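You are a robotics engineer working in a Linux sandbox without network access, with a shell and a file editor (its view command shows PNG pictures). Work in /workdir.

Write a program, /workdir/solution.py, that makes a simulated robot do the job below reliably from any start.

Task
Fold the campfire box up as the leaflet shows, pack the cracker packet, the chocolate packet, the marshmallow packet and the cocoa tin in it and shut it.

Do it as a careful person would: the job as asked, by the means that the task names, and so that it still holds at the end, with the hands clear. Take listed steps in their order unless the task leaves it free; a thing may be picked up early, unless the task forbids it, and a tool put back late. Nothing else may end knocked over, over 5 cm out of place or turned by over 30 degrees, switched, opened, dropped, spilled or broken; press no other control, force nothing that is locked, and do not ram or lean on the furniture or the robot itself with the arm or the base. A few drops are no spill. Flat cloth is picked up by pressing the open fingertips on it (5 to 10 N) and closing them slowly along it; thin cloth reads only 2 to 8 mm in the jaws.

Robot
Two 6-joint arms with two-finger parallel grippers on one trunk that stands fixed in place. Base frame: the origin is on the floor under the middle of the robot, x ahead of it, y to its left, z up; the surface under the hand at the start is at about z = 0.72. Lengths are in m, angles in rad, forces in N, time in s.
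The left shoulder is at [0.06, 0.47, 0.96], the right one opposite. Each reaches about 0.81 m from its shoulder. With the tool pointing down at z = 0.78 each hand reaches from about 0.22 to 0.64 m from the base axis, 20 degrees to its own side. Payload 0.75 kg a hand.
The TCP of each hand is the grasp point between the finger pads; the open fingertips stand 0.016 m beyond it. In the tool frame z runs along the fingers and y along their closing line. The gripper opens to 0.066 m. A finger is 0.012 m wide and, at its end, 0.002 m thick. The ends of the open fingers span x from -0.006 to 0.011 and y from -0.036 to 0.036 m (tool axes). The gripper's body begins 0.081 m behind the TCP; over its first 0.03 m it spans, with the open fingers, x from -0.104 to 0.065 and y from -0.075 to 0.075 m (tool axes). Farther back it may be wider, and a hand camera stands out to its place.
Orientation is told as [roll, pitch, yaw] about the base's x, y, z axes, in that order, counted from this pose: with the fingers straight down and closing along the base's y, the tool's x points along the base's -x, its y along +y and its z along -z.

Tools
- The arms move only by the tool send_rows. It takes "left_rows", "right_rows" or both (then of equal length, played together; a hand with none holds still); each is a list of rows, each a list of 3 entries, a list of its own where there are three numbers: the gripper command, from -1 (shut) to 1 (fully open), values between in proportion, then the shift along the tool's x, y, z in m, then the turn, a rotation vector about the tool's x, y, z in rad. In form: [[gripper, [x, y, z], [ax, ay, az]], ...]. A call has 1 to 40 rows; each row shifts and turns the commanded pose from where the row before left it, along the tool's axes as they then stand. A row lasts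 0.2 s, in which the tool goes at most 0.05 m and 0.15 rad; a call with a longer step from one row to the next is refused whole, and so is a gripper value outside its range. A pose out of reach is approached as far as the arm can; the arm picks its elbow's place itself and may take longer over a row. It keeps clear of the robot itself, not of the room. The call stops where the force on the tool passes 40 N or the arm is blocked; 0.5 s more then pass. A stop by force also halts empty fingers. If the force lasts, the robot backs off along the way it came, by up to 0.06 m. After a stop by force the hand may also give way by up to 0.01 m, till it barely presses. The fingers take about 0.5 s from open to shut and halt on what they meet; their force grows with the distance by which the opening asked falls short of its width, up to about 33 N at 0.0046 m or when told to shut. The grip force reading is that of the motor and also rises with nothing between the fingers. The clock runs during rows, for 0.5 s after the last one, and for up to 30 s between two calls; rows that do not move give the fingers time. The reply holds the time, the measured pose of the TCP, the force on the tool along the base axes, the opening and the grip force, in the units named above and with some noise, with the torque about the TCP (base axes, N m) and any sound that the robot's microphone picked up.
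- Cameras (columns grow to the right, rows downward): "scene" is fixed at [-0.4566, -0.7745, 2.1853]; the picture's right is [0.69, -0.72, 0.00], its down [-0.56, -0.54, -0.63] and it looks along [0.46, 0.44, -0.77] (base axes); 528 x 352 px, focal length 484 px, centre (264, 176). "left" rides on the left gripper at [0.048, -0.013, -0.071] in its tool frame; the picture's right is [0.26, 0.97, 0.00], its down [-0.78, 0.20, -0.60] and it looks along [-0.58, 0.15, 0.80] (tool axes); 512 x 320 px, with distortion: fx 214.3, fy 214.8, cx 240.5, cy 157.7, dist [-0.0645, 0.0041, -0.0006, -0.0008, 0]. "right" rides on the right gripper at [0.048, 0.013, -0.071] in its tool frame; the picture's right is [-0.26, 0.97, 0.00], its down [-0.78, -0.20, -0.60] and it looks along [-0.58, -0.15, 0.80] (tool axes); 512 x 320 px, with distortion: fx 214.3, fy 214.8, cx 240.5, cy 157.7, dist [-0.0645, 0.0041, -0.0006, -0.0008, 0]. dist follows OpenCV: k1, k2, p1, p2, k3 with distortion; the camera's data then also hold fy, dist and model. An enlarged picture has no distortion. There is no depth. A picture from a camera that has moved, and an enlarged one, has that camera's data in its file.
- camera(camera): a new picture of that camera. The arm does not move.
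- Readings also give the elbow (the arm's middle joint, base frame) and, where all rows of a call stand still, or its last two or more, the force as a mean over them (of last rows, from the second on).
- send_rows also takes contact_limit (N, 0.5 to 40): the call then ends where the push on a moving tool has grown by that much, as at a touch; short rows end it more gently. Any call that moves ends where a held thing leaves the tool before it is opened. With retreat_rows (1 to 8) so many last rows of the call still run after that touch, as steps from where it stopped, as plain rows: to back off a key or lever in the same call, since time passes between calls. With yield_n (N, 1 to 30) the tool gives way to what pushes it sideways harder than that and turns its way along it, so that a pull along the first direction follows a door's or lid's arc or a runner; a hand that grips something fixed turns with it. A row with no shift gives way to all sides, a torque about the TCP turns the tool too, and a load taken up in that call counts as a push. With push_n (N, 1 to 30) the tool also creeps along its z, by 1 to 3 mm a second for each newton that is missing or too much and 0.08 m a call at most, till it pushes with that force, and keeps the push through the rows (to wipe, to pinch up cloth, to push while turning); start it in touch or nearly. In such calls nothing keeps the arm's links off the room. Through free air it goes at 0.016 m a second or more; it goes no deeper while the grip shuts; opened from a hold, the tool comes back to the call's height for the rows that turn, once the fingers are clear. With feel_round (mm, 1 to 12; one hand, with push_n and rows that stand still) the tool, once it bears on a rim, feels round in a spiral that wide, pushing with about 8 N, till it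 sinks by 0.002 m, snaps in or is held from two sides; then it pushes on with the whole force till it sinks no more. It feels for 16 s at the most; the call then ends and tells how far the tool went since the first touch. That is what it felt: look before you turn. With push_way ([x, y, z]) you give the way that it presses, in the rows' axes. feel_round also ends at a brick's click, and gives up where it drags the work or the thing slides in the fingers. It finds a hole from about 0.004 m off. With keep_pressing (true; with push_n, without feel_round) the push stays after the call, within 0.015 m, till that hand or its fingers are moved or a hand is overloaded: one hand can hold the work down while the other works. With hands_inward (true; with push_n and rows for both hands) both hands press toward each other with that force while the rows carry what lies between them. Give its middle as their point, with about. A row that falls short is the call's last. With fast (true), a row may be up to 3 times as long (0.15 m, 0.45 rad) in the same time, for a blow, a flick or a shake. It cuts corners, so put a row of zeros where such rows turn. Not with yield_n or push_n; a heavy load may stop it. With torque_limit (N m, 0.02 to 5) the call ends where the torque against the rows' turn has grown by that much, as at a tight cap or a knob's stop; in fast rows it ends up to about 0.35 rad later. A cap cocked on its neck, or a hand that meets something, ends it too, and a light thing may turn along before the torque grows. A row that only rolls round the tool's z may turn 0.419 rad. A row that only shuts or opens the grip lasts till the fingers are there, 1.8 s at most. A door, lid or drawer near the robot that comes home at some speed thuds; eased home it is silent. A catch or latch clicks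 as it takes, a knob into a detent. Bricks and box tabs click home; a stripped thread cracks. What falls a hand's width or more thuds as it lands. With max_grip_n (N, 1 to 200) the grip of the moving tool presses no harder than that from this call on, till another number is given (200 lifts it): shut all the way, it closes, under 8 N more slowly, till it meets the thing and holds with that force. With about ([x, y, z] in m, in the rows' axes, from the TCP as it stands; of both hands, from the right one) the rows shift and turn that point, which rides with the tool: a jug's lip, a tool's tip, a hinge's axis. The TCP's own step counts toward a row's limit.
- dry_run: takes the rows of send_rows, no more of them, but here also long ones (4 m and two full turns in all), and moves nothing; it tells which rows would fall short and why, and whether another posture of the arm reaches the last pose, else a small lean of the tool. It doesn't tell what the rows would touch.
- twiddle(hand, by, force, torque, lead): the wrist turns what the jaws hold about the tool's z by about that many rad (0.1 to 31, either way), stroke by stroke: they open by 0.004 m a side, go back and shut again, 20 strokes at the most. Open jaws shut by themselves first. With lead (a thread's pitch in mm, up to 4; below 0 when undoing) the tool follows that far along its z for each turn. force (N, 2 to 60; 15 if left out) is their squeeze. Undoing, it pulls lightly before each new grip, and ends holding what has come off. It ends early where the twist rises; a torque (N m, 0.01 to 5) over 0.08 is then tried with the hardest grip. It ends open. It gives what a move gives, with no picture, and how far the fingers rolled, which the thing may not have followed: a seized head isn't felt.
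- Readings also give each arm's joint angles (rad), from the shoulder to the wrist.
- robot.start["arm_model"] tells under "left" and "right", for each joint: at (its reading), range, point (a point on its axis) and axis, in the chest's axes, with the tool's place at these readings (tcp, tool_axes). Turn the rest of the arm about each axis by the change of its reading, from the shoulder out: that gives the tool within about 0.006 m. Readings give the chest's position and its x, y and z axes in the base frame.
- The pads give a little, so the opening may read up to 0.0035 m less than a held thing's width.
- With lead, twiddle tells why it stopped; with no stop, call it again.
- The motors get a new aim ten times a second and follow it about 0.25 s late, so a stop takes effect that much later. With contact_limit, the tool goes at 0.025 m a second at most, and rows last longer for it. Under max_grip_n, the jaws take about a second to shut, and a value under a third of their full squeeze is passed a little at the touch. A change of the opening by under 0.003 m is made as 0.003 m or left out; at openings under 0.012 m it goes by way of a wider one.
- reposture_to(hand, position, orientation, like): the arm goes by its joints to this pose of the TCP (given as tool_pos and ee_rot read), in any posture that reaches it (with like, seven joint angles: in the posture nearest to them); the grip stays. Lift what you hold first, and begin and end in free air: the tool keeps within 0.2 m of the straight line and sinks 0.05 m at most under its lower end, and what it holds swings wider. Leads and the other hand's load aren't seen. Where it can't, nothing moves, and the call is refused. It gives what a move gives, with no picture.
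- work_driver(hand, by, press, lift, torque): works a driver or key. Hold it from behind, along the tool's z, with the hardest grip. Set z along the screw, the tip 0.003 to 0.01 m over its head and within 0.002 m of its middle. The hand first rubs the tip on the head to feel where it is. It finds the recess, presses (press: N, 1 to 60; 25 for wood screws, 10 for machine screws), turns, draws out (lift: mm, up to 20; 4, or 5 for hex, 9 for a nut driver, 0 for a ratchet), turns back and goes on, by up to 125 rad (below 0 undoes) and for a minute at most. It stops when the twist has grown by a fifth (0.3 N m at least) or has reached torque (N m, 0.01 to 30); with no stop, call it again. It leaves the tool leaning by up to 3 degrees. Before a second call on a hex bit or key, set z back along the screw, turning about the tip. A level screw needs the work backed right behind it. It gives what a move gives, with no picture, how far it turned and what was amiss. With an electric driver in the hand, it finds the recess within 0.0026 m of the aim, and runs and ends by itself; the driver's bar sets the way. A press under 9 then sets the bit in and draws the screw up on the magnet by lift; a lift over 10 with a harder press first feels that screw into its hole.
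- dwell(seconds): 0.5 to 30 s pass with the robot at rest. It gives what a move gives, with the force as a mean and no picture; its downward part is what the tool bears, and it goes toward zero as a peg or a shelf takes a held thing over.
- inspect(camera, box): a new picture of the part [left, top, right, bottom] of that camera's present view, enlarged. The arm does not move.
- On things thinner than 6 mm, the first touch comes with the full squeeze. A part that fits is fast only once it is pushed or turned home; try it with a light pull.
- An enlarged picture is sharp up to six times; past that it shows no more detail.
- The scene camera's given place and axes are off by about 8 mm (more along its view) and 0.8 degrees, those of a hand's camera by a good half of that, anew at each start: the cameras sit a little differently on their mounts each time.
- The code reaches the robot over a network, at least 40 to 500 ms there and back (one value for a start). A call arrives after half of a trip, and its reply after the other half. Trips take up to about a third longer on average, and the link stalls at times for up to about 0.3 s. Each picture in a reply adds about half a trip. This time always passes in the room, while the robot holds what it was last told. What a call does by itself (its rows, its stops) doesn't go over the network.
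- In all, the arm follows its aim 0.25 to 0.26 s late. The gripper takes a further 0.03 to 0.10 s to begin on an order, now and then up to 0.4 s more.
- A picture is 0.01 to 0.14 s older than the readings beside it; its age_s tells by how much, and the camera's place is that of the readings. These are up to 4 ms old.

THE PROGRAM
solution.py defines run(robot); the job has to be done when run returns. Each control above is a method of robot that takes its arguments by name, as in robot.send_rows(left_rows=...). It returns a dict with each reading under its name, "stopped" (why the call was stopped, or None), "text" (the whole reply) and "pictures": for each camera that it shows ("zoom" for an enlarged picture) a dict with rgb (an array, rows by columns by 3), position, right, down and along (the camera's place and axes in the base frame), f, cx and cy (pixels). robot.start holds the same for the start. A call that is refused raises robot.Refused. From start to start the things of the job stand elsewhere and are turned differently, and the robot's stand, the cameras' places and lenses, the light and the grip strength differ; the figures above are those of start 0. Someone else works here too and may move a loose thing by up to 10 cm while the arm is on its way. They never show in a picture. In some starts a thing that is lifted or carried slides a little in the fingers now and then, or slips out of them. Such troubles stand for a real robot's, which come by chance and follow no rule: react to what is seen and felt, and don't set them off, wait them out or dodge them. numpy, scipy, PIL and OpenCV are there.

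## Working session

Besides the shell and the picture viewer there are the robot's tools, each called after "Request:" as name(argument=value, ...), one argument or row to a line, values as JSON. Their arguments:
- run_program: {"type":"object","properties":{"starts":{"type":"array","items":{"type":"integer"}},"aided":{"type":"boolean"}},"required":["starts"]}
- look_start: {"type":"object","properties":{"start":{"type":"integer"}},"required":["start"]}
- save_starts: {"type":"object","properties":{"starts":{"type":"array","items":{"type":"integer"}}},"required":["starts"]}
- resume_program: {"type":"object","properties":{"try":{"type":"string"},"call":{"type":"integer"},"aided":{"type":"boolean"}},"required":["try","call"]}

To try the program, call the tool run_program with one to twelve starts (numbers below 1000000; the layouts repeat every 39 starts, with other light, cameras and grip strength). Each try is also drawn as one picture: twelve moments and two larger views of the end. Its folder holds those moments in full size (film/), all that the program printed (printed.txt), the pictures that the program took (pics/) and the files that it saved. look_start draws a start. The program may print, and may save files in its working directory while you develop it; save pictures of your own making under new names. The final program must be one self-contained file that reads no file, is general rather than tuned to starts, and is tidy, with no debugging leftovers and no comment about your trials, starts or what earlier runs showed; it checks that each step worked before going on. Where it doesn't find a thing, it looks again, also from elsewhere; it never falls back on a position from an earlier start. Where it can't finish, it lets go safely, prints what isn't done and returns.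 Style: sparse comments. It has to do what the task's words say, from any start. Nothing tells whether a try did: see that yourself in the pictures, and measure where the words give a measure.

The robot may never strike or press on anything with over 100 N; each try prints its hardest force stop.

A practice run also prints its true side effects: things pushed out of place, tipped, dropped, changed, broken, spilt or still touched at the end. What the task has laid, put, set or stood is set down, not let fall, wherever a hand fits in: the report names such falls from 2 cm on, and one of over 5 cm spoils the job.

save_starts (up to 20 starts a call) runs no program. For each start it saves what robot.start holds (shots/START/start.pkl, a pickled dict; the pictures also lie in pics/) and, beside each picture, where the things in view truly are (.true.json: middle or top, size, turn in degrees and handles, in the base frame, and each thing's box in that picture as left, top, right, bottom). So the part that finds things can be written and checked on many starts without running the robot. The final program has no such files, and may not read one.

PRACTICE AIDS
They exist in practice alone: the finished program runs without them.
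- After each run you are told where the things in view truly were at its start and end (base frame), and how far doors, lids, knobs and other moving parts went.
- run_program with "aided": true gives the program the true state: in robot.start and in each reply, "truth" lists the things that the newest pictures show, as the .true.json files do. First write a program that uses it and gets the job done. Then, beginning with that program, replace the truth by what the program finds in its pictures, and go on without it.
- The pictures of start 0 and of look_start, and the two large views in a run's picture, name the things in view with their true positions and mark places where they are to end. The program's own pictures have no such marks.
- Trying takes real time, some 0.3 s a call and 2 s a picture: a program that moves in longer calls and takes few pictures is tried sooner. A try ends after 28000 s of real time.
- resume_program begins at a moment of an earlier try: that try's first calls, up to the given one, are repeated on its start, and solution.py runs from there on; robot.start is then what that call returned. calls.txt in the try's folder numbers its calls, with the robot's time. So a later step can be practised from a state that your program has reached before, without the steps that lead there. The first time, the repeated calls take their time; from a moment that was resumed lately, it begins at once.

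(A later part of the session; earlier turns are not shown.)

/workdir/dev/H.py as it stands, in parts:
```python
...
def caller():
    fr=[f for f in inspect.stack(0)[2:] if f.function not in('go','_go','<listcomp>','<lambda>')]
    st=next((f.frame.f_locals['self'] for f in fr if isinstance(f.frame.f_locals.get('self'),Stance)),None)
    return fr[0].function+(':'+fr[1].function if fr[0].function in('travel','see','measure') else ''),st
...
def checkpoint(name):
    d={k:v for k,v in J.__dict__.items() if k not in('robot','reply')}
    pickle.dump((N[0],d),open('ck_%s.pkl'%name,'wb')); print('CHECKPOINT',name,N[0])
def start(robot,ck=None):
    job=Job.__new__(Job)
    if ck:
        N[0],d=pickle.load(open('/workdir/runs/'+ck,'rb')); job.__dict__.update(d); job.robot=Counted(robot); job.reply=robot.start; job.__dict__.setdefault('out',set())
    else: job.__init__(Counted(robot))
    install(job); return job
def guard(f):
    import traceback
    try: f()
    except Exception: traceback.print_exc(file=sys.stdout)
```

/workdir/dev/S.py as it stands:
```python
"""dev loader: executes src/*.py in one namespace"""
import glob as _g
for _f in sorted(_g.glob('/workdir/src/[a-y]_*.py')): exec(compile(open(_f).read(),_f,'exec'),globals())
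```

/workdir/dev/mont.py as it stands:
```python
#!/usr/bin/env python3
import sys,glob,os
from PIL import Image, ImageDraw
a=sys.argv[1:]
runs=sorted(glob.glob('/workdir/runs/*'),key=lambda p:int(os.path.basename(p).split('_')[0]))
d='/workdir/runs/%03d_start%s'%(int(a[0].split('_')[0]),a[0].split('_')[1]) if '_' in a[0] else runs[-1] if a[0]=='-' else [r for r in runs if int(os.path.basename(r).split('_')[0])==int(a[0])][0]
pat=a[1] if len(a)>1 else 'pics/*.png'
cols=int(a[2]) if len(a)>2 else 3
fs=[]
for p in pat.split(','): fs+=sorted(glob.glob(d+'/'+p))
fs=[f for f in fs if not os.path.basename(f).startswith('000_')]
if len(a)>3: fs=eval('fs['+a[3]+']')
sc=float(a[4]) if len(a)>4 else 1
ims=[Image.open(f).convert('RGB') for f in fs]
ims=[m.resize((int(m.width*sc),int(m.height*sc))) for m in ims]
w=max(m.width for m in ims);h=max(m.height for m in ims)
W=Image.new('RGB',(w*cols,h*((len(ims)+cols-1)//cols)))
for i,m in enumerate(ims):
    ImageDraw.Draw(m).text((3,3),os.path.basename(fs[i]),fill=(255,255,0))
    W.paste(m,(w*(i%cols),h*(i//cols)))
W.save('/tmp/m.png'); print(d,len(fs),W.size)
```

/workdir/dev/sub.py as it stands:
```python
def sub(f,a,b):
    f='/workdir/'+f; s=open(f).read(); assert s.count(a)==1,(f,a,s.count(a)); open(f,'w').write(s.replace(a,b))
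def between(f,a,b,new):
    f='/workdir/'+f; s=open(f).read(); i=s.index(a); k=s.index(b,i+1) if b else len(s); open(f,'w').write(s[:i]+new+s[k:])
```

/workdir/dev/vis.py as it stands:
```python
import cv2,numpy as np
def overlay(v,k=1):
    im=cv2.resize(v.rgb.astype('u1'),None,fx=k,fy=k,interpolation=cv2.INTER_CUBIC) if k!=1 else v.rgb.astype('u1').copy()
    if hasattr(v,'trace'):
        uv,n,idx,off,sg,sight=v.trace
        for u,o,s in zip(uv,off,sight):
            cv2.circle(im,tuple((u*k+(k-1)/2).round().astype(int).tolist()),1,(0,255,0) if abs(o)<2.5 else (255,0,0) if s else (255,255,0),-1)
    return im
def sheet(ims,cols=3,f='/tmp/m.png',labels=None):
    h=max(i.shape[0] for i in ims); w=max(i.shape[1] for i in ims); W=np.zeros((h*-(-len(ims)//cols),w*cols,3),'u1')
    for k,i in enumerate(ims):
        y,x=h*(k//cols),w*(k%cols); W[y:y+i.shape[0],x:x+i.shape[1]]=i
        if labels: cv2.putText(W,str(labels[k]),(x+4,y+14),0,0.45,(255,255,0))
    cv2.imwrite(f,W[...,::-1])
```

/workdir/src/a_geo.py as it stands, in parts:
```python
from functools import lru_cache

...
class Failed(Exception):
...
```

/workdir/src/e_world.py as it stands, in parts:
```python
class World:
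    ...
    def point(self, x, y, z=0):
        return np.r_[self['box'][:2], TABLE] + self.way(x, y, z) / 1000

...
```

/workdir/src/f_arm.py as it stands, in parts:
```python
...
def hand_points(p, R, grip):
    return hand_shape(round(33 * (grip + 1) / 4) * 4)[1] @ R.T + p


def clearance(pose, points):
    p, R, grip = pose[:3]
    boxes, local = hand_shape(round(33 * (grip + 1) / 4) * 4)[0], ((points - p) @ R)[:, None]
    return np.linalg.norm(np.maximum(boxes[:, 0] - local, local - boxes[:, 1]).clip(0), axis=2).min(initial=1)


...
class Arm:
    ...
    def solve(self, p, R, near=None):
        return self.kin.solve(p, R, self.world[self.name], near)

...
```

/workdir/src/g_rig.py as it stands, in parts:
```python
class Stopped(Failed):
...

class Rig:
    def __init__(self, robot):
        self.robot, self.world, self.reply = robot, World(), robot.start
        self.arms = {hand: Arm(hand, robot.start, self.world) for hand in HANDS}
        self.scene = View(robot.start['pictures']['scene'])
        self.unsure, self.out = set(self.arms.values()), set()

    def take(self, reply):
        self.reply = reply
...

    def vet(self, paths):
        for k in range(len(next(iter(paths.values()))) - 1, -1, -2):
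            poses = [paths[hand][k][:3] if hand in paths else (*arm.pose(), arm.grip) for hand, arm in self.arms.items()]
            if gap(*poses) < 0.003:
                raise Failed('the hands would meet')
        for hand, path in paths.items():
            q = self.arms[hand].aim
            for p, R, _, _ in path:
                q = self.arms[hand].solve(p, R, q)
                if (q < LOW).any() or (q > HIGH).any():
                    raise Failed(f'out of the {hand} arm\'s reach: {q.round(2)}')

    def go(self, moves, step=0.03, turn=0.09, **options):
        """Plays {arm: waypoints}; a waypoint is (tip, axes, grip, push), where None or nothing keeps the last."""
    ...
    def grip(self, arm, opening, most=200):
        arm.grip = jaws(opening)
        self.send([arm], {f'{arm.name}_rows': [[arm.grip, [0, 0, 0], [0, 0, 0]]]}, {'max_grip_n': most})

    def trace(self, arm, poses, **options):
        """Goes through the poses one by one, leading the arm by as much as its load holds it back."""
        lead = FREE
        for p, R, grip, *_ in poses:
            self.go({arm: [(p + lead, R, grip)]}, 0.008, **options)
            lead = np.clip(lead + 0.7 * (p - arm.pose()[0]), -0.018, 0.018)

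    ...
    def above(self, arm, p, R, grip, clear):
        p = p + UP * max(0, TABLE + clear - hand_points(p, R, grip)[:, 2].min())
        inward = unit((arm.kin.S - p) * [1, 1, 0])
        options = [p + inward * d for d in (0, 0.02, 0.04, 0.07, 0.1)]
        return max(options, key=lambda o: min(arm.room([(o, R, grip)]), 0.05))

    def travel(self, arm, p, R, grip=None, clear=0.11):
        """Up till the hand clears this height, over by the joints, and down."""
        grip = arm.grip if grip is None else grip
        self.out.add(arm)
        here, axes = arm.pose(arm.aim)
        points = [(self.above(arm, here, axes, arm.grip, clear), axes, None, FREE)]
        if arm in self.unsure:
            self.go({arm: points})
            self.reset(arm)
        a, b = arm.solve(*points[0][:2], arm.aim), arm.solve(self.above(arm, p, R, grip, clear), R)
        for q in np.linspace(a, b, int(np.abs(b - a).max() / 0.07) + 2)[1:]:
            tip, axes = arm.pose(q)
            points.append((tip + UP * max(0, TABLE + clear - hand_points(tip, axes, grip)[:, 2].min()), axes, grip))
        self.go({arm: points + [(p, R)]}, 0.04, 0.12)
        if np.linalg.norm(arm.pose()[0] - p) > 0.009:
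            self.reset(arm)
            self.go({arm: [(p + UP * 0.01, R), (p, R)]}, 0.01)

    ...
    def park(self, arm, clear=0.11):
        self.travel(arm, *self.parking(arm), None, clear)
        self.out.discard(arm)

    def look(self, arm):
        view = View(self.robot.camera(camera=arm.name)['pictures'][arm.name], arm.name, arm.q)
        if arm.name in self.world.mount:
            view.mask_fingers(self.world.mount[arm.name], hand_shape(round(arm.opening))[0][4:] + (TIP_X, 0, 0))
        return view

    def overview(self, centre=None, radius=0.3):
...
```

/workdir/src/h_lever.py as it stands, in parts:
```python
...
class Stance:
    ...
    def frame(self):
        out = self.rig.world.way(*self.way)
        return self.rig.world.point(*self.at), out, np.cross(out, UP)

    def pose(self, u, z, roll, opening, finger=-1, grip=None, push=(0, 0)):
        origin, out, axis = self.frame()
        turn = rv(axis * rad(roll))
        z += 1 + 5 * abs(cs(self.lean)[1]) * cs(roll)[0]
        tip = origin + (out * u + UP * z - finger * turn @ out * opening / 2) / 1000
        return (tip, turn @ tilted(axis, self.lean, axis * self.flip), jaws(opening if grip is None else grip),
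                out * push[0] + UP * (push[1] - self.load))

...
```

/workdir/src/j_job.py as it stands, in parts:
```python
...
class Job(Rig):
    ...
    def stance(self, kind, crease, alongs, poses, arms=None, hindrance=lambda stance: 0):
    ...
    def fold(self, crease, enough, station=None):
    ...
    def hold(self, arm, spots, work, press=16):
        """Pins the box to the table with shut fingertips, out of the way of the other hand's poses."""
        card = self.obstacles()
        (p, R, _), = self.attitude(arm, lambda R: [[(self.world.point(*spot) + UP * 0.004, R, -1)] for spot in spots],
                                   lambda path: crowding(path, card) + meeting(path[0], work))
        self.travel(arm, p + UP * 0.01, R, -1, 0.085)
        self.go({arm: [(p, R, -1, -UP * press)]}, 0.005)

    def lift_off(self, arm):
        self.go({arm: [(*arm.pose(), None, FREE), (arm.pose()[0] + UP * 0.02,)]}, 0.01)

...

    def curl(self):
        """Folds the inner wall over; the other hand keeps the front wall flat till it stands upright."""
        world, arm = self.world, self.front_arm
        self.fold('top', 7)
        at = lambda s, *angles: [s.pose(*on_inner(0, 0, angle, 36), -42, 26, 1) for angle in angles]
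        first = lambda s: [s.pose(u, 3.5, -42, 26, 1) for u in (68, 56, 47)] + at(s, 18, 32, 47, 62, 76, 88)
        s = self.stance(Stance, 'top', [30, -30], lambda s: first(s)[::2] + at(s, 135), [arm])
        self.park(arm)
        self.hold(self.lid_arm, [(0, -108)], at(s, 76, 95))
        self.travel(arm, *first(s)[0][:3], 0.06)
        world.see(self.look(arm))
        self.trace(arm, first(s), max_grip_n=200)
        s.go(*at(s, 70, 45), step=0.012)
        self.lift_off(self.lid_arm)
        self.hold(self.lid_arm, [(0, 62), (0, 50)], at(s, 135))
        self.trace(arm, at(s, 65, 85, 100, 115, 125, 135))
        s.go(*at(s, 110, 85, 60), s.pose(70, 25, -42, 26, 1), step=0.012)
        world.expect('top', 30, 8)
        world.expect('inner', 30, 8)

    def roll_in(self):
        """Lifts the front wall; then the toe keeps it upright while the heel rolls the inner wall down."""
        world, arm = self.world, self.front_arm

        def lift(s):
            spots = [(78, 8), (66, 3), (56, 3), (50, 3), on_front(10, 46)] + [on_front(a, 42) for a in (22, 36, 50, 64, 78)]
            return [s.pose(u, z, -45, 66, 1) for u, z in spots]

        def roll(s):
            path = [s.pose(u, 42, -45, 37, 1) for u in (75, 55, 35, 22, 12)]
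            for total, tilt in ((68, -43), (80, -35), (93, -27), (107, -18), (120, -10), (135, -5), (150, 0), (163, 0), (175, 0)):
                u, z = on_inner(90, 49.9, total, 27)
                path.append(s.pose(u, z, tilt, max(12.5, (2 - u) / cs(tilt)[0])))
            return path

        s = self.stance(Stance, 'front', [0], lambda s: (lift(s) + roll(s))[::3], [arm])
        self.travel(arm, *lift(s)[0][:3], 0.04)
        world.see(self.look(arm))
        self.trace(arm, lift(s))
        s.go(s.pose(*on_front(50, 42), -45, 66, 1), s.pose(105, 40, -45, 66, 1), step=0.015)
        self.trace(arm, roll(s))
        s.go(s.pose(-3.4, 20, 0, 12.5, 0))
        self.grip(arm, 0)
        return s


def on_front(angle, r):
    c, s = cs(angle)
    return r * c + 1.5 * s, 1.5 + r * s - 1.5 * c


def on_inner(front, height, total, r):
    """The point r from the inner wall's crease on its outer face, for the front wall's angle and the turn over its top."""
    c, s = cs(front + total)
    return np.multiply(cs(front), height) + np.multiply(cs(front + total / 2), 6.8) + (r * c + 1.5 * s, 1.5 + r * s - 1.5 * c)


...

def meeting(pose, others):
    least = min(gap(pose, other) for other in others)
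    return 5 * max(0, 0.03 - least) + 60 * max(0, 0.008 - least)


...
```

```bash
cd /workdir; dev/o | sed -n '/CHECKPOINT ears/,$p' | tail -18 | cut -c1-190; python3 dev/mont.py - 'film/*' 2 '-2:' 1.5
```

```text
  File "/workdir/src/j_job.py", line 232, in curl
    self.travel(arm, *first(s)[0][:3], 0.06)
    ~~~~~~~~~~~^^^^^^^^^^^^^^^^^^^^^^^^^^^^^
  File "/workdir/src/g_rig.py", line 91, in travel
    self.go({arm: points + [(p, R)]}, 0.04, 0.12)
    ~~~~~~~^^^^^^^^^^^^^^^^^^^^^^^^^^^^^^^^^^^^^^
  File "/workdir/dev/H.py", line 41, in _go
    if err: raise err
            ^^^^^^^^^
  File "/workdir/dev/H.py", line 29, in _go
    try: go0(self,moves,*a,**k)
         ~~~^^^^^^^^^^^^^^^^^^^
  File "/workdir/src/g_rig.py", line 34, in go
    self.vet(paths)
    ~~~~~~~~^^^^^^^
  File "/workdir/src/g_rig.py", line 21, in vet
    raise Failed('the hands would meet')
S.Failed: the hands would meet
/workdir/runs/064_start2 2 (1920, 600)
```

View /tmp/m.png

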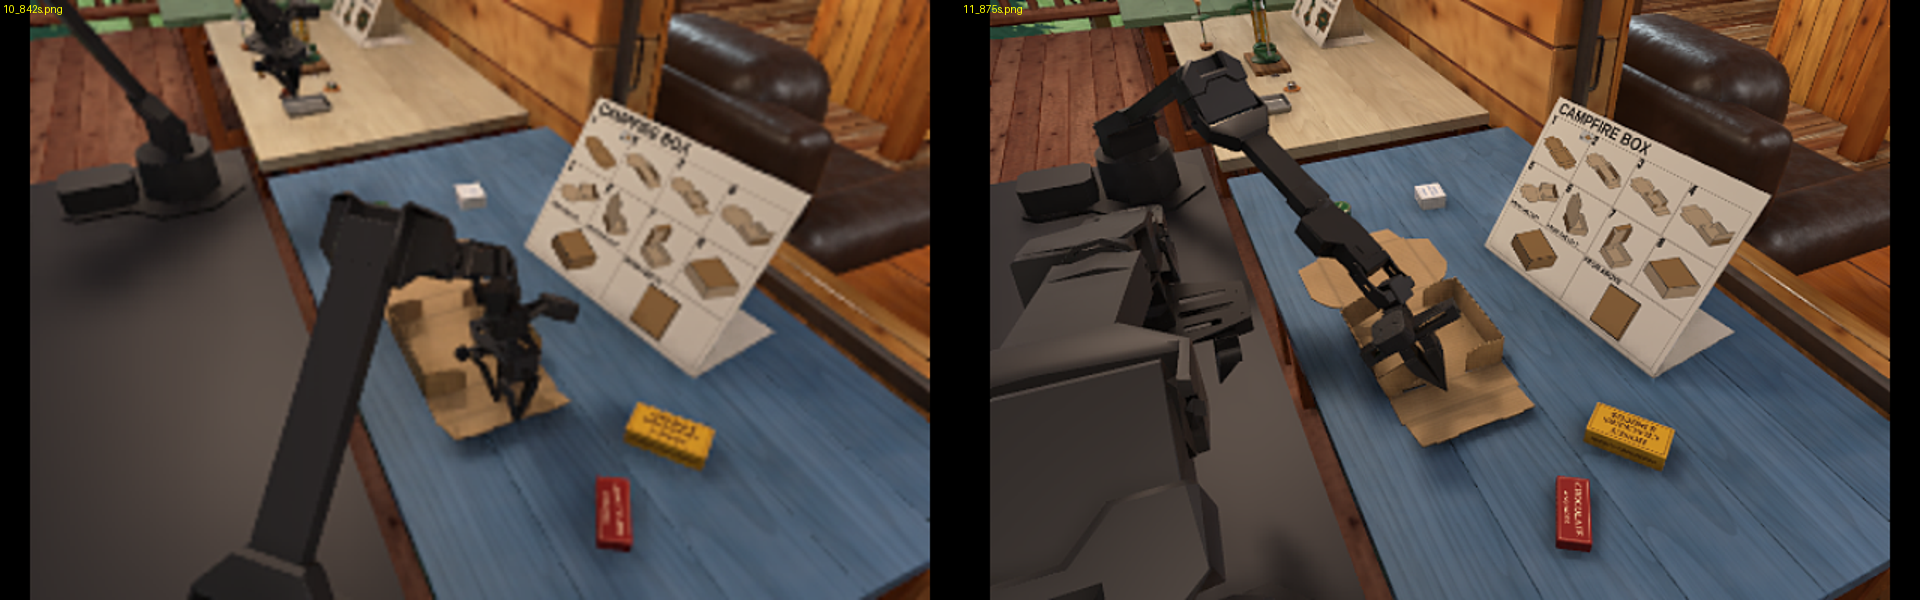

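```bash
cd /workdir
cat > /tmp/e.py <<'E'
import sys; sys.path.insert(0,'/workdir/dev')
from sub import *
between('src/j_job.py',"    def curl(self):","def on_front",'''    def roll_in(self):
        """The toe lifts the front; then the heel rolls the inner wall over the ears while the toe backs the front wall."""
        world, arm = self.world, self.front_arm
        self.fold('top', 7)

        def lift(s):
            spots = [(u, 3.5) for u in (118, 106, 97)] + [on_front(a, 84) for a in (9, 20, 34, 48, 62, 76, 88)]
            return [s.pose(u, z, -44, 66, 1) for u, z in spots]

        def roll(s):
            path = [s.pose(*on_front(a, 88), -43, 26) for a in (32, 48, 62, 76)]
            for total, tilt, r in ((0, -43, 33), (22, -43, 33), (45, -43, 32), (65, -42, 30), (80, -35, 28), (93, -27, 27),
                                   (107, -18, 27), (120, -10, 27), (135, -5, 27), (150, 0, 27), (163, 0, 27), (175, 0, 27)):
                u, z = on_inner(91, total, r)
                path.append(s.pose(u, z, tilt, max(26 if total < 90 else 12.5, (2 - u) / cs(tilt)[0])))
            return path

        s = self.stance(Stance, 'front', [0], lambda s: (lift(s) + roll(s))[::3], [arm])
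        self.park(arm)
        self.hold(self.lid_arm, [(0, 30), (0, 45)], roll(s)[6::2] + lift(s)[-1:])
        self.travel(arm, *lift(s)[0][:3], 0.06)
        world.see(self.look(arm))
        self.trace(arm, lift(s), max_grip_n=200)
        s.go(*[s.pose(*on_front(a, 84), -44, 66, 1) for a in (70, 50, 35)], s.pose(150, 60, -44, 66, 1),
             s.pose(110, 55, -43, 26), step=0.015)
        self.trace(arm, roll(s))
        s.go(s.pose(-3.4, 20, 0, 12.5, 0))
        self.grip(arm, 0)
        return s


''')
between('src/j_job.py',"def on_inner(","def meeting",'''def on_inner(front, total, r):
    """The point r from the inner wall's crease on its outer face, for the front wall's angle and the turn over its top."""
    c, s = cs(front + total)
    return (np.multiply(cs(front), 49.9) + np.multiply(cs(front + min(0.7 * total, 88)), 6.8)
            + (r * c + 1.5 * s, 1.5 + r * s - 1.5 * c))


def crowding(poses, points):
    least = min(clearance(pose, points) for pose in poses)
    return 30 * max(0, 0.009 - least) + (least < 0.001)


''')
between('src/g_rig.py',"        a, b = arm.solve(*points[0][:2], arm.aim)","        if np.linalg.norm(arm.pose()[0] - p) > 0.009","""        for aside in (0, 0.08, 0.16, None):
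            if aside is None:
                raise Failed('no way past the other hand')
            route, via = list(points), self.above(arm, p + (0, aside * arm.side, 0), R, grip, clear)
            a, b = arm.solve(*points[0][:2], arm.aim), arm.solve(via, R)
            for q in np.linspace(a, b, int(np.abs(b - a).max() / 0.07) + 2)[1:]:
                tip, axes = arm.pose(q)
                route.append((tip + UP * max(0, TABLE + clear - hand_points(tip, axes, grip)[:, 2].min()), axes, grip))
            route += [(self.above(arm, p, R, grip, clear), R), (p, R)]
            other = self.other(arm)
            if min(gap(pose, (*other.pose(), other.grip)) for pose in arm.path(route, 0.04, 0.12)[:-3]) > 0.008:
                break
        self.go({arm: route}, 0.04, 0.12)
""")
sub('src/g_rig.py',"    def vet(self, paths):","""    def other(self, arm):
        return self.arms[HANDS[arm.name == 'left']]

    def vet(self, paths):""")
sub('src/g_rig.py',"arm.path(route, 0.04, 0.12)[:-3])","arm.path(route, 0.04, 0.12)[2:])")
E
python3 /tmp/e.py; cat > solution.py <<'E'
import sys,os; sys.path.insert(0,'/workdir/dev')
import H
from H import *
def run(robot):
    j=start(robot,'064_start2/ck_ears.pkl'); guard(lambda:job(j))
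def job(j):
    s=j.roll_in(); checkpoint('roll')
    j.overview(j.world.point(0,-80),0.12)
    s.go(s.pose(-3.4,22,0,35,0),s.pose(-3.4,80,0,35,0)); j.look(s.arm)
E
python3 -c "import sys; sys.path.insert(0,'dev'); import H"
```

```text
(no output)
```

Request:
resume_program(
  try="064_start2",
  call=366,
  aided=true,
)

```text
start 2: the program ran to its end; ended at 907 s after 50 calls; force stops 1, the hardest at 49 N; side effects: campfire is still touched; campfire inner is still touched; picture: runs/065_start2/film.png
truly, at the start (base frame, m): campfire box middle [0.41, -0.009, 0.721], turned -7.0 degrees; cracker packet middle [0.58, -0.298, 0.734], turned 128.0 degrees; campfire box inside top [0.411, -0.008, 0.723], turned -7.0 degrees; chocolate packet middle [0.45, -0.364, 0.729], turned -122.0 degrees; marshmallow packet middle [0.596, 0.399, 0.734], turned -98.0 degrees; cocoa tin middle [0.402, 0.413, 0.734], turned 51.0 degrees; campfire box lid flap middle [0.448, 0.309, 0.721], turned to 0.0 degrees (shut 90.0, open 0.0); campfire box lid middle [0.436, 0.207, 0.721], turned to 0.0 degrees (shut 90.0, open 0.0); campfire box left lid wing middle [0.331, 0.223, 0.721], turned to 0.0 degrees (shut 90.0, open 0.0); campfire box left front ear middle [0.282, -0.107, 0.721], turned to -0.0 degrees (shut 90.0, open 0.0); campfire box right lid wing middle [0.542, 0.198, 0.721], turned to 0.0 degrees (shut 90.0, open 0.0); campfire box wall top middle [0.394, -0.149, 0.721], turned to -0.0 degrees (shut 90.0, open 0.0); campfire box front wall middle [0.398, -0.12, 0.721], turned to -0.0 degrees (shut 90.0, open 0.0); campfire box inner wall middle [0.391, -0.176, 0.721], turned to -0.0 degrees (shut 90.0, open 0.0); campfire box back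 wall middle [0.423, 0.102, 0.721], turned to -0.0 degrees (shut 90.0, open 0.0); campfire box left side middle [0.295, 0.004, 0.721], turned to 0.0 degrees (shut 90.0, open 0.0)
truly, at the end (base frame, m): campfire box middle [0.408, -0.01, 0.721], turned 0.0 degrees; cracker packet middle [0.58, -0.298, 0.734], turned 128.0 degrees; campfire box inside top [0.408, -0.009, 0.723], turned 0.0 degrees; chocolate packet middle [0.45, -0.364, 0.729], turned -122.0 degrees; marshmallow packet middle [0.596, 0.399, 0.734], turned -98.0 degrees; cocoa tin middle [0.402, 0.413, 0.734], turned 51.0 degrees; campfire box inner wall middle [0.408, -0.073, 0.792], turned to 27.1 degrees (shut 90.0, open 0.0); campfire box wall top middle [0.408, -0.094, 0.775], turned to 25.8 degrees (shut 90.0, open 0.0); campfire box front wall middle [0.408, -0.096, 0.747], turned to 91.0 degrees (shut 90.0, open 0.0); campfire box back wall middle [0.408, 0.101, 0.721], turned to 0.0 degrees (shut 90.0, open 0.0); campfire box right front ear middle [0.472, -0.086, 0.748], turned to 105.3 degrees (shut 90.0, open 0.0); campfire box left back ear middle [0.343, 0.075, 0.748], turned to 85.1 degrees (shut 90.0, open 0.0); campfire box right back ear middle [0.473, 0.073, 0.748], turned to 89.5 degrees (shut 90.0, open 0.0); campfire box left front ear middle [0.343, -0.086, 0.748], turned to 104.6 degrees (shut 90.0, open 0.0); campfire box left side middle [0.315, -0.01, 0.747], turned to 87.5 degrees (shut 90.0, open 0.0); campfire box right side middle [0.5, -0.011, 0.747], turned to 87.7 degrees (shut 90.0, open 0.0)
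truly, parts that move: campfire box lid flap turns from 90 (shut) to 0 (open) degrees: 0 at the start, 0 to 0 on the way, 0 at the end; campfire box lid turns from 90 (shut) to 0 (open) degrees: 0 at the start, 0 to 0.2 on the way, -0 at the end; campfire box left lid wing turns from 90 (shut) to 0 (open) degrees: 0 at the start, 0 to 0 on the way, 0 at the end; campfire box left front ear turns from 90 (shut) to 0 (open) degrees: -0 at the start, -39.8 to 163.7 on the way, 104.6 at the end; campfire box right lid wing turns from 90 (shut) to 0 (open) degrees: 0 at the start, 0 to 0.2 on the way, 0.2 at the end; campfire box wall top turns from 90 (shut) to 0 (open) degrees: -0 at the start, -0 to 25.8 on the way, 25.8 at the end; campfire box front wall turns from 90 (shut) to 0 (open) degrees: -0 at the start, -0.1 to 91.3 on the way, 91 at the end; campfire box inner wall turns from 90 (shut) to 0 (open) degrees: -0 at the start, -0 to 27.9 on the way, 27.1 at the end
```

```bash
cd /workdir; dev/o | sed -n '/ hold /,$p' | sed 's/l[b]e=[0-9-]* //;s/r[b]e=[0-9-]* //' | cut -c1-170; dev/ov | tail -3
```

```text
#394 875 hold l[-2 31 7] e[-1.9 0.6 2.6] F[-13 13 28] o0 lfe=84 ls=90 rfe=90 rs=88 wt=3 b[6 -0 0]  
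#395 880 travel:roll_in r[-1 -182 27] e[-0.7 -1.2 -0.8] F[-4 -3 3] o66 iw=9 lfe=84 ls=90 rfe=90 rs=88 wt=3 b[6 -1 0]  
  VIEW 396 right ok n49 1.00 top=10 ls=90 lfe=90 rs=88 rfe=91 | iw=9 lbe=85 lfe=84 ls=90 rbe=90 rfe=90 rs=88 wt=3 b[6 -1 0]
#397 881 trace r[1 -182 26] e[1.5 -0.6 -1.0] F[1 -1 2] o66 iw=9 lfe=84 ls=90 rfe=90 rs=88 wt=3 b[6 -1 0]  
#398 882 trace r[-1 -169 28] e[-0.3 -0.8 -0.3] F[-3 -2 4] o66 iw=9 lfe=84 ls=90 rfe=90 rs=88 wt=3 b[7 -1 0]  
#399 883 trace r[1 -161 27] e[0.8 -1.5 -0.5] F[-5 -4 3] o66 iw=9 lfe=84 ls=90 rfe=90 rs=88 wt=3 b[7 -1 0]  
#400 884 trace r[0 -149 35] e[1.0 -4.2 -3.0] F[-0 -2 -6] o66 fw=5 iw=12 lfe=84 ls=90 rfe=90 rs=88 wt=6 b[7 -1 0]  
#401 886 trace r[1 -142 52] e[2.1 -2.8 -3.0] F[2 1 -8] o66 fw=12 iw=15 lfe=84 ls=90 rfe=90 rs=88 wt=9 b[7 -2 0]  
#402 887 trace r[0 -135 68] e[1.8 -4.7 -5.5] F[-0 -1 -7] o66 fw=22 iw=16 lfe=84 ls=90 rfe=90 rs=88 wt=10 b[7 -2 0]  
#403 888 trace r[0 -121 86] e[2.3 -5.0 -5.6] F[-1 -3 -6] o66 fw=38 iw=16 lfe=85 ls=89 rfe=90 rs=88 wt=10 b[7 -2 0]  
#404 889 trace r[0 -104 100] e[2.3 -5.1 -4.6] F[0 -1 -6] o66 fw=52 iw=16 lfe=86 ls=89 rfe=90 rs=88 wt=10 b[7 -2 0]  
#405 890 trace r[2 -84 109] e[4.4 -4.5 -2.2] F[-6 -6 1] o66 fw=67 iw=16 lfe=88 ls=89 rfe=90 rs=88 wt=10 b[7 -2 0]  
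#406 892 trace r[0 -66 112] e[3.8 -3.6 -0.7] F[-5 -7 2] o66 fw=79 iw=16 lfe=89 ls=89 rfe=90 rs=88 wt=10 b[7 -2 0]  
#407 896 roll_in r[1 -207 47] e[0.6 -0.7 0.3] F[-4 -3 3] o26 fw=37 iw=11 lfe=84 ls=89 rfe=90 rs=88 wt=5 b[7 -2 0]  
#408 897 trace r[0 -172 39] e[0.3 -0.4 -0.4] F[-5 -2 3] o26 fw=37 iw=11 lfe=84 ls=89 rfe=90 rs=88 wt=5 b[7 -2 0]  
#409 899 trace r[-0 -158 56] e[0.1 -1.6 -2.1] F[-0 -1 -5] o26 fw=45 iw=11 lfe=85 ls=88 rfe=90 rs=88 wt=5 b[7 -2 0]  
#410 900 trace r[0 -140 69] e[0.6 -2.4 -2.7] F[0 -1 -5] o26 fw=57 iw=11 lfe=86 ls=88 rfe=90 rs=88 wt=5 b[8 -2 0]  
#411 901 trace r[1 -120 79] e[1.6 -3.1 -2.2] F[0 -2 -5] o26 fw=70 iw=12 lfe=88 ls=88 rfe=90 rs=88 wt=6 b[8 -2 -1]  
#412 902 trace r[2 -97 85] e[2.9 -3.2 -0.3] F[-5 -6 3] o26 fw=83 iw=14 lfe=89 ls=88 rfe=90 rs=88 wt=8 b[8 -2 -1]  
#413 904 trace r[0 -82 82] e[2.7 -3.5 0.2] F[-6 -6 3] o26 fw=90 iw=16 lfe=90 ls=88 rfe=90 rs=88 wt=10 b[8 -2 -1]  
#414 904 trace r[1 -71 73] e[3.4 -0.3 5.0] F[-8 -8 10] o39 fw=91 iw=27 lfe=90 ls=88 rfe=90 rs=88 wt=20 b[8 -2 -1]  
#415 906 trace r[2 -70 69] e[5.4 0.2 17.0] F[-15 -20 28] o46 fw=91 iw=28 lfe=113 ls=87 rfe=113 rs=88 wt=22 b[8 -2 0]  
#416 907 trace r[6 -72 66] e[0.0 0.0 0.0] F[2 1 1] o43 fw=91 iw=27 lfe=105 ls=88 rfe=106 rs=88 wt=26 b[9 -1 0] ERR stopped in row 2 (right hand): the force on the tool pa
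Traceback (most recent call last):
  File "/workdir/dev/H.py", line 80, in guard
    try: f()
         ~^^
  File "solution.py", line 5, in <lambda>
    j=start(robot,'064_start2/ck_ears.pkl'); guard(lambda:job(j))
                                                          ~~~^^^
  File "solution.py", line 7, in job
    s=j.roll_in(); checkpoint('roll')
  File "/workdir/src/j_job.py", line 248, in roll_in
    self.trace(arm, roll(s))
    ~~~~~~~~~~^^^^^^^^^^^^^^
  File "/workdir/src/g_rig.py", line 61, in trace
    self.go({arm: [(p + lead, R, grip)]}, 0.008, **options)
    ~~~~~~~^^^^^^^^^^^^^^^^^^^^^^^^^^^^^^^^^^^^^^^^^^^^^^^^
  File "/workdir/dev/H.py", line 41, in _go
    if err: raise err
            ^^^^^^^^^
  File "/workdir/dev/H.py", line 29, in _go
    try: go0(self,moves,*a,**k)
         ~~~^^^^^^^^^^^^^^^^^^^
  File "/workdir/src/g_rig.py", line 39, in go
    self.send(moves, {f'{hand}_rows': self.arms[hand].rows(path[first:first + 40]) for hand, path in paths.items()}, options)
    ~~~~~~~~~^^^^^^^^^^^^^^^^^^^^^^^^^^^^^^^^^^^^^^^^^^^^^^^^^^^^^^^^^^^^^^^^^^^^^^^^^^^^^^^^^^^^^^^^^^^^^^^^^^^^^^^^^^^^^^^^
  File "/workdir/src/g_rig.py", line 51, in send
    raise Stopped(trouble)
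S.Stopped: stopped in row 2 (right hand): the force on the tool passed its limit at 49 N (the readings are from after the stop); the commanded pose is now the measured on
  File "/workdir/dev/H.py", line 29, in _go
  File "/workdir/src/g_rig.py", line 39, in go
  File "/workdir/src/g_rig.py", line 51, in send
```

```bash
cd /workdir
cat > /tmp/e.py <<'E'
import sys; sys.path.insert(0,'/workdir/dev')
from sub import *
sub('src/j_job.py',"max(26 if total < 90 else 12.5, (2 - u) / cs(tilt)[0])","max(12.5, (np.interp(total, (90, 120), (14, 3)) - u) / cs(tilt)[0])")
sub('src/j_job.py',"[s.pose(*on_front(a, 88), -43, 26) for a in (32, 48, 62, 76)]","[s.pose(*on_front(a, 88), -43, 26) for a in (32, 48, 62, 76)]")
sub('src/j_job.py',"((0, -43, 33), (22, -43, 33), (45, -43, 32), (65, -42, 30), (80, -35, 28), (93, -27, 27),\n                                   (107, -18, 27), (120, -10, 27), (135, -5, 27), (150, 0, 27), (163, 0, 27), (175, 0, 27))",
"((0, -40, 33), (22, -35, 33), (45, -30, 33), (62, -25, 32), (78, -20, 32), (93, -15, 31),\n                                   (107, -10, 30), (120, -5, 30), (135, 0, 29), (150, 0, 28), (163, 0, 28), (175, 0, 28))")
sub('src/j_job.py',"[s.pose(*on_front(a, 88), -43, 26) for a in (32, 48, 62, 76)]","[s.pose(*on_front(a, 88), -43, 20) for a in (32, 48, 62, 76)]")
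sub('src/j_job.py',"max(12.5, (np.interp","max(20 if total < 90 else 12.5, (np.interp")
sub('src/g_rig.py',"-0.018, 0.018","-0.012, 0.012")
sub('dev/H.py',"fr=[f for f in inspect.stack(0)[2:] if f.function not in('go','_go','<listcomp>','<lambda>')]\n    st=next((f.frame.f_locals['self'] for f in fr if isinstance(f.frame.f_locals.get('self'),Stance)),None)",
"fr=[f for f in inspect.stack(0)[2:] if f.function not in('go','_go','<listcomp>','<lambda>')]\n    st=next((f.frame.f_locals[k] for f in fr for k in ('self','s') if isinstance(f.frame.f_locals.get(k),Stance)),None)")
E
python3 /tmp/e.py; python3 -c "import sys; sys.path.insert(0,'dev'); import H"
```

```text
(no output)
```

Request:
resume_program(
  try="064_start2",
  call=366,
  aided=true,
)

```text
start 2: the program ran to its end; ended at 917 s after 54 calls; force stops 0; side effects: campfire is still touched; campfire front is still touched; campfire inner is still touched; picture: runs/066_start2/film.png
truly, at the start (base frame, m): campfire box middle [0.41, -0.009, 0.721], turned -7.0 degrees; cracker packet middle [0.58, -0.298, 0.734], turned 128.0 degrees; campfire box inside top [0.411, -0.008, 0.723], turned -7.0 degrees; chocolate packet middle [0.45, -0.364, 0.729], turned -122.0 degrees; marshmallow packet middle [0.596, 0.399, 0.734], turned -98.0 degrees; cocoa tin middle [0.402, 0.413, 0.734], turned 51.0 degrees; campfire box lid flap middle [0.448, 0.309, 0.721], turned to 0.0 degrees (shut 90.0, open 0.0); campfire box lid middle [0.436, 0.207, 0.721], turned to 0.0 degrees (shut 90.0, open 0.0); campfire box left lid wing middle [0.331, 0.223, 0.721], turned to 0.0 degrees (shut 90.0, open 0.0); campfire box left front ear middle [0.282, -0.107, 0.721], turned to -0.0 degrees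 (shut 90.0, open 0.0); campfire box right lid wing middle [0.542, 0.198, 0.721], turned to 0.0 degrees (shut 90.0, open 0.0); campfire box wall top middle [0.394, -0.149, 0.721], turned to -0.0 degrees (shut 90.0, open 0.0); campfire box front wall middle [0.398, -0.12, 0.721], turned to -0.0 degrees (shut 90.0, open 0.0); campfire box inner wall middle [0.391, -0.176, 0.721], turned to -0.0 degrees (shut 90.0, open 0.0); campfire box back wall middle [0.423, 0.102, 0.721], turned to -0.0 degrees (shut 90.0, open 0.0); campfire box left side middle [0.295, 0.004, 0.721], turned to 0.0 degrees (shut 90.0, open 0.0)
truly, at the end (base frame, m): campfire box middle [0.406, -0.012, 0.721], turned -1.0 degrees; cracker packet middle [0.58, -0.298, 0.734], turned 128.0 degrees; campfire box inside top [0.406, -0.01, 0.723], turned -1.0 degrees; chocolate packet middle [0.45, -0.364, 0.729], turned -122.0 degrees; marshmallow packet middle [0.596, 0.399, 0.734], turned -98.0 degrees; cocoa tin middle [0.402, 0.413, 0.734], turned 51.0 degrees; campfire box wall top middle [0.405, -0.095, 0.771], turned to 96.9 degrees (shut 90.0, open 0.0); campfire box inner wall middle [0.405, -0.078, 0.75], turned to 48.8 degrees (shut 90.0, open 0.0); campfire box front wall middle [0.405, -0.098, 0.747], turned to 90.3 degrees (shut 90.0, open 0.0); campfire box right front ear middle [0.467, -0.095, 0.746], turned to 90.8 degrees (shut 90.0, open 0.0); campfire box left front ear middle [0.343, -0.095, 0.746], turned to 89.9 degrees (shut 90.0, open 0.0); campfire box back wall middle [0.407, 0.1, 0.722], turned to 0.0 degrees (shut 90.0, open 0.0); campfire box left back ear middle [0.343, 0.074, 0.746], turned to 85.1 degrees (shut 90.0, open 0.0); campfire box right back ear middle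 [0.47, 0.071, 0.746], turned to 89.4 degrees (shut 90.0, open 0.0); campfire box left side middle [0.314, -0.011, 0.747], turned to 90.1 degrees (shut 90.0, open 0.0); campfire box right side middle [0.497, -0.013, 0.747], turned to 90.2 degrees (shut 90.0, open 0.0)
truly, parts that move: campfire box lid flap turns from 90 (shut) to 0 (open) degrees: 0 at the start, 0 to 0 on the way, 0 at the end; campfire box lid turns from 90 (shut) to 0 (open) degrees: 0 at the start, -0.1 to 0 on the way, -0.1 at the end; campfire box left lid wing turns from 90 (shut) to 0 (open) degrees: 0 at the start, 0 to 0 on the way, 0 at the end; campfire box left front ear turns from 90 (shut) to 0 (open) degrees: -0 at the start, -0 to 90.9 on the way, 89.9 at the end; campfire box right lid wing turns from 90 (shut) to 0 (open) degrees: 0 at the start, 0 to 0 on the way, 0 at the end; campfire box wall top turns from 90 (shut) to 0 (open) degrees: -0 at the start, -0 to 97.7 on the way, 96.9 at the end; campfire box front wall turns from 90 (shut) to 0 (open) degrees: -0 at the start, -0.1 to 90.5 on the way, 90.3 at the end; campfire box inner wall turns from 90 (shut) to 0 (open) degrees: -0 at the start, -0.1 to 49 on the way, 48.8 at the end
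```

```bash
cd /workdir; dev/o | sed -n '/^#411/,$p' | grep -v '^  ' | sed 's/l[b]e=[0-9-]* //;s/r[b]e=[0-9-]* //' | cut -c1-190
```

```text
#411 907 trace r A[-0.1 93.6 -39.9] B[15.1 80.8] o19.9 S0 F[6 5 3] T-0.13 fw=83 iw=14 lfe=89 ls=88 rfe=90 rs=88 wt=8 b[8 -3 -1]  
#412 908 trace r A[-14.8 91.4 -35.3] B[13.6 71.3] o34.8 S0 F[6 5 4] T-0.14 fw=90 iw=17 lfe=90 ls=88 rfe=90 rs=88 wt=10 b[8 -3 -1]  
#413 909 trace r A[-30.4 84.6 -30.6] B[10.9 60.2] o48.0 S0 F[6 6 5] T-0.18 fw=90 iw=28 lfe=90 ls=88 rfe=90 rs=88 wt=21 b[8 -3 -1]  
#414 910 trace r A[-35.9 76.1 -25.9] B[11.2 53.2] o52.4 S1 F[3 3 6] T-0.27 fw=90 iw=31 lfe=90 ls=88 rfe=90 rs=88 wt=31 b[8 -3 -1]  
#415 911 trace r A[-39.7 63.1 -20.9] B[12.5 43.2] o55.8 S2 F[4 4 5] T-0.28 fw=90 iw=31 lfe=90 ls=88 rfe=90 rs=88 wt=49 b[8 -3 -1]  
#416 912 trace r A[-37.9 53.2 -16.0] B[13.2 38.5] o53.2 S1 F[5 4 5] T-0.30 fw=88 iw=31 lfe=89 ls=88 rfe=90 rs=88 wt=65 b[8 -3 -1]  
#417 913 trace r A[-35.5 44.0 -10.6] B[9.0 35.6] o45.3 S0 F[6 4 5] T-0.32 fw=86 iw=30 lfe=89 ls=88 rfe=90 rs=88 wt=81 b[8 -3 -1]  
#418 914 trace r A[-33.1 37.9 -5.8] B[4.1 34.2] o37.4 S0 F[6 4 5] T-0.29 fw=88 iw=30 lfe=91 ls=89 rfe=91 rs=89 wt=90 b[8 -3 -1]  
#419 915 trace r A[-28.0 32.5 -0.2] B[2.4 32.4] o30.4 S2 F[9 6 8] T-0.28 fw=90 iw=34 lfe=91 ls=90 rfe=91 rs=90 wt=98 b[8 -3 -1]  
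#420 917 trace r A[-23.9 26.8 -0.5] B[2.3 26.5] o26.2 S1 F[-2 -1 2] T0.15 fw=90 iw=49 lfe=90 ls=90 rfe=91 rs=90 wt=97 b[8 -3 -1] ERR stopped in row 1 (right hand): the held thing left th
Traceback (most recent call last):
S.Stopped: stopped in row 1 (right hand): the held thing left the tool; the commanded pose is now the measured one
```

```bash
cd /workdir
cat > /tmp/e.py <<'E'
import sys; sys.path.insert(0,'/workdir/dev')
from sub import *
sub('src/g_rig.py',"""class Rig:""","""class Slipped(Stopped):
    pass


class Rig:""")
sub('src/g_rig.py',"            raise Stopped(trouble)","            raise (Slipped if 'held thing' in trouble else Stopped)(trouble)")
sub('src/g_rig.py',"            self.go({arm: [(p + lead, R, grip)]}, 0.008, **options)\n","            with suppress(Slipped):\n                self.go({arm: [(p + lead, R, grip)]}, 0.008, **options)\n")
sub('src/a_geo.py',"from functools","from contextlib import suppress\nfrom functools")
sub('src/j_job.py',"(135, 0, 29), (150, 0, 28), (163, 0, 28), (175, 0, 28))","(135, 0, 31), (150, 0, 34), (163, 0, 36), (173, 0, 37))")
sub('src/j_job.py',"""        s.go(s.pose(-3.4, 20, 0, 12.5, 0))
        self.grip(arm, 0)
""","""        with suppress(Slipped):
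            self.grip(arm, 0)
""")
E
python3 /tmp/e.py; python3 -c "import sys; sys.path.insert(0,'dev'); import H"; cat > solution.py <<'E'
import sys,os; sys.path.insert(0,'/workdir/dev')
import H
from H import *
def run(robot):
    j=start(robot,'064_start2/ck_ears.pkl'); guard(lambda:job(j))
def job(j):
    s=j.roll_in(); print(j.reply['text']); checkpoint('roll')
    j.overview(j.world.point(0,-80),0.12)
    s.go(s.pose(-3.4,15,0,35,0),s.pose(-3.4,80,0,35,0)); j.look(s.arm)
    j.lift_off(j.lid_arm); j.park(j.lid_arm); j.park(s.arm); j.overview(j.world.point(0,0),0.2); checkpoint('front')
E
```

```text
(no output)
```

Request:
resume_program(
  try="064_start2",
  call=366,
  aided=true,
)

```text
start 2: the program ran to its end; ended at 936 s after 64 calls; force stops 0; side effects: none; picture: runs/067_start2/film.png
truly, at the start (base frame, m): campfire box middle [0.41, -0.009, 0.721], turned -7.0 degrees; cracker packet middle [0.58, -0.298, 0.734], turned 128.0 degrees; campfire box inside top [0.411, -0.008, 0.723], turned -7.0 degrees; chocolate packet middle [0.45, -0.364, 0.729], turned -122.0 degrees; marshmallow packet middle [0.596, 0.399, 0.734], turned -98.0 degrees; cocoa tin middle [0.402, 0.413, 0.734], turned 51.0 degrees; campfire box lid flap middle [0.448, 0.309, 0.721], turned to 0.0 degrees (shut 90.0, open 0.0); campfire box lid middle [0.436, 0.207, 0.721], turned to 0.0 degrees (shut 90.0, open 0.0); campfire box left lid wing middle [0.331, 0.223, 0.721], turned to 0.0 degrees (shut 90.0, open 0.0); campfire box left front ear middle [0.282, -0.107, 0.721], turned to -0.0 degrees (shut 90.0, open 0.0); campfire box right lid wing middle [0.542, 0.198, 0.721], turned to 0.0 degrees (shut 90.0, open 0.0); campfire box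 wall top middle [0.394, -0.149, 0.721], turned to -0.0 degrees (shut 90.0, open 0.0); campfire box front wall middle [0.398, -0.12, 0.721], turned to -0.0 degrees (shut 90.0, open 0.0); campfire box inner wall middle [0.391, -0.176, 0.721], turned to -0.0 degrees (shut 90.0, open 0.0); campfire box back wall middle [0.423, 0.102, 0.721], turned to -0.0 degrees (shut 90.0, open 0.0); campfire box left side middle [0.295, 0.004, 0.721], turned to 0.0 degrees (shut 90.0, open 0.0)
truly, at the end (base frame, m): campfire box middle [0.408, -0.012, 0.722], turned -1.0 degrees; cracker packet middle [0.58, -0.298, 0.734], turned 128.0 degrees; campfire box inside top [0.408, -0.011, 0.723], turned -1.0 degrees; chocolate packet middle [0.45, -0.364, 0.729], turned -122.0 degrees; marshmallow packet middle [0.596, 0.399, 0.734], turned -98.0 degrees; cocoa tin middle [0.402, 0.413, 0.734], turned 51.0 degrees; campfire box left front ear middle [0.345, -0.096, 0.746], turned to 87.5 degrees (shut 90.0, open 0.0); campfire box lid flap middle [0.412, 0.308, 0.722], turned to 0.0 degrees (shut 90.0, open 0.0); campfire box left side middle [0.316, -0.011, 0.747], turned to 90.3 degrees (shut 90.0, open 0.0); campfire box inner wall middle [0.407, -0.11, 0.783], turned to 31.9 degrees (shut 90.0, open 0.0); campfire box wall top middle [0.406, -0.129, 0.764], turned to 55.1 degrees (shut 90.0, open 0.0); campfire box front wall middle [0.407, -0.115, 0.741], turned to 51.4 degrees (shut 90.0, open 0.0); campfire box left lid wing middle [0.304, 0.21, 0.722], turned to 0.0 degrees (shut 90.0, open 0.0); campfire box left back ear middle [0.345, 0.074, 0.746], turned to 85.1 degrees (shut 90.0, open 0.0); campfire box lid middle [0.41, 0.206, 0.721], turned to -0.0 degrees (shut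 90.0, open 0.0)
truly, parts that move: campfire box lid flap turns from 90 (shut) to 0 (open) degrees: 0 at the start, 0 to 0 on the way, 0 at the end; campfire box lid turns from 90 (shut) to 0 (open) degrees: 0 at the start, 0 to 0 on the way, -0 at the end; campfire box left lid wing turns from 90 (shut) to 0 (open) degrees: 0 at the start, 0 to 0 on the way, 0 at the end; campfire box left front ear turns from 90 (shut) to 0 (open) degrees: -0 at the start, -0 to 92 on the way, 87.5 at the end; campfire box right lid wing turns from 90 (shut) to 0 (open) degrees: 0 at the start, 0 to 0 on the way, 0 at the end; campfire box wall top turns from 90 (shut) to 0 (open) degrees: -0 at the start, -0 to 98.1 on the way, 55.1 at the end; campfire box front wall turns from 90 (shut) to 0 (open) degrees: -0 at the start, -0.1 to 90.5 on the way, 51.4 at the end; campfire box inner wall turns from 90 (shut) to 0 (open) degrees: -0 at the start, -0.2 to 63.3 on the way, 31.9 at the end
```

```bash
cd /workdir; dev/o | sed -n '/^#419/,$p' | grep -v '^  ' | sed 's/l[b]e=[0-9-]* //;s/r[b]e=[0-9-]* //' | cut -c1-190; ls runs/067_start2/pics | tail -8
```

```text
#419 915 trace r A[-29.8 30.3 -0.1] B[3.3 30.2] o33.1 S1 F[5 4 5] T-0.02 fw=90 iw=36 lfe=91 ls=90 rfe=92 rs=90 wt=96 b[8 -3 -1]  
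#420 916 trace r A[-23.9 23.7 -0.5] B[2.7 23.5] o26.6 S4 F[-2 -1 10] T0.14 fw=90 iw=50 lfe=91 ls=90 rfe=92 rs=90 wt=98 b[8 -3 -1]  
#421 918 trace r A[-20.4 18.7 -0.7] B[2.5 18.4] o22.9 S7 F[-1 -1 12] T0.22 fw=90 iw=59 lfe=90 ls=90 rfe=91 rs=90 wt=98 b[8 -3 -1]  
#422 918 trace r A[-18.0 18.6 -0.9] B[2.8 18.3] o20.8 S27 F[-3 -3 12] T0.01 fw=89 iw=63 lfe=90 ls=90 rfe=90 rs=90 wt=97 b[8 -3 -1]  
#423 grip A[-17.9 18.6] B[2.9 18.3] o20.8 S26 Fz13 fw=89 iw=63 lfe=90 ls=90 rfe=90 rs=90 wt=96 b[8 -3 -1]  
clock: 919.3
left_tool_pos: [0.4062, 0.0272, 0.7405]
left_ee_rot: [-0.553, -0.468, -0.595]
left_ft_force: [-4.6, 4.7, 24.9]
left_mean force: [-3.97, 5.04, 24.41]
left_torque: [-0.02, 0.21, -0.12]
left_opening: 0.0
left_finger_force: 23.7
left_joint angles: [0.742, 0.841, 0.0, 1.571, 1.223, 0.517, -1.03]
left_elbow: [0.2541, 0.2919, 1.116]
right_tool_pos: [0.4028, -0.0777, 0.7552]
right_ee_rot: [0.037, -0.077, 0.037]
right_ft_force: [2.3, 3.5, 13.2]
right_mean force: [2.87, 3.87, 11.95]
right_torque: [-0.01, 0.32, 0.01]
right_opening: 0.0208
right_finger_force: 26.0
right_joint angles: [0.866, 0.808, 0.0, 1.365, -0.04, 0.89, 0.852]
right_elbow: [0.2269, -0.2738, 1.1241]
right joints allow a turn about the tool's z of: [2.094, -3.84]
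chest position: [-0.0004, 0.0002, 0.9599]
chest axes: [[1.0, 0.0, 0.0006], [0.0, 1.0, -0.0001], [-0.0006, 0.0001, 1.0]]
CHECKPOINT roll 423
#425 923 job r A[-19.1 79.9 -0.1] B[15.7 79.8] o34.8 S0 F[-1 1 -6] T-0.16 fw=52 iw=32 lfe=88 ls=90 rfe=89 rs=88 wt=55 b[8 -3 -1]  
#427 925 lift_off l[0 29 25] e[-0.3 0.6 -1.5] F[6 -6 -7] o0 fw=51 iw=32 lfe=88 ls=90 rfe=89 rs=88 wt=55 b[9 -3 -1]  
#428 931 travel:park l[-101 589 214] e[1.1 0.6 3.5] F[5 2 -0] o0 fw=51 iw=32 lfe=88 ls=90 rfe=89 rs=88 wt=55 b[9 -3 -1]  
#429 936 travel:park r A[106.5 228.3 10.5] B[107.6 228.6] o34.8 S0 F[-5 0 2] T0.26 fw=51 iw=32 lfe=88 ls=90 wt=55 b[9 -3 -1]  
CHECKPOINT front 430
452_right.json
452_right.png
482_zoom.json
482_zoom.png
484_right.json
484_right.png
488_zoom.json
488_zoom.png
```

```bash
cd /workdir; python3 dev/mont.py - 'pics/48*.png' 3 ':' 1.2
```

```text
/workdir/runs/067_start2 3 (1899, 422)
```

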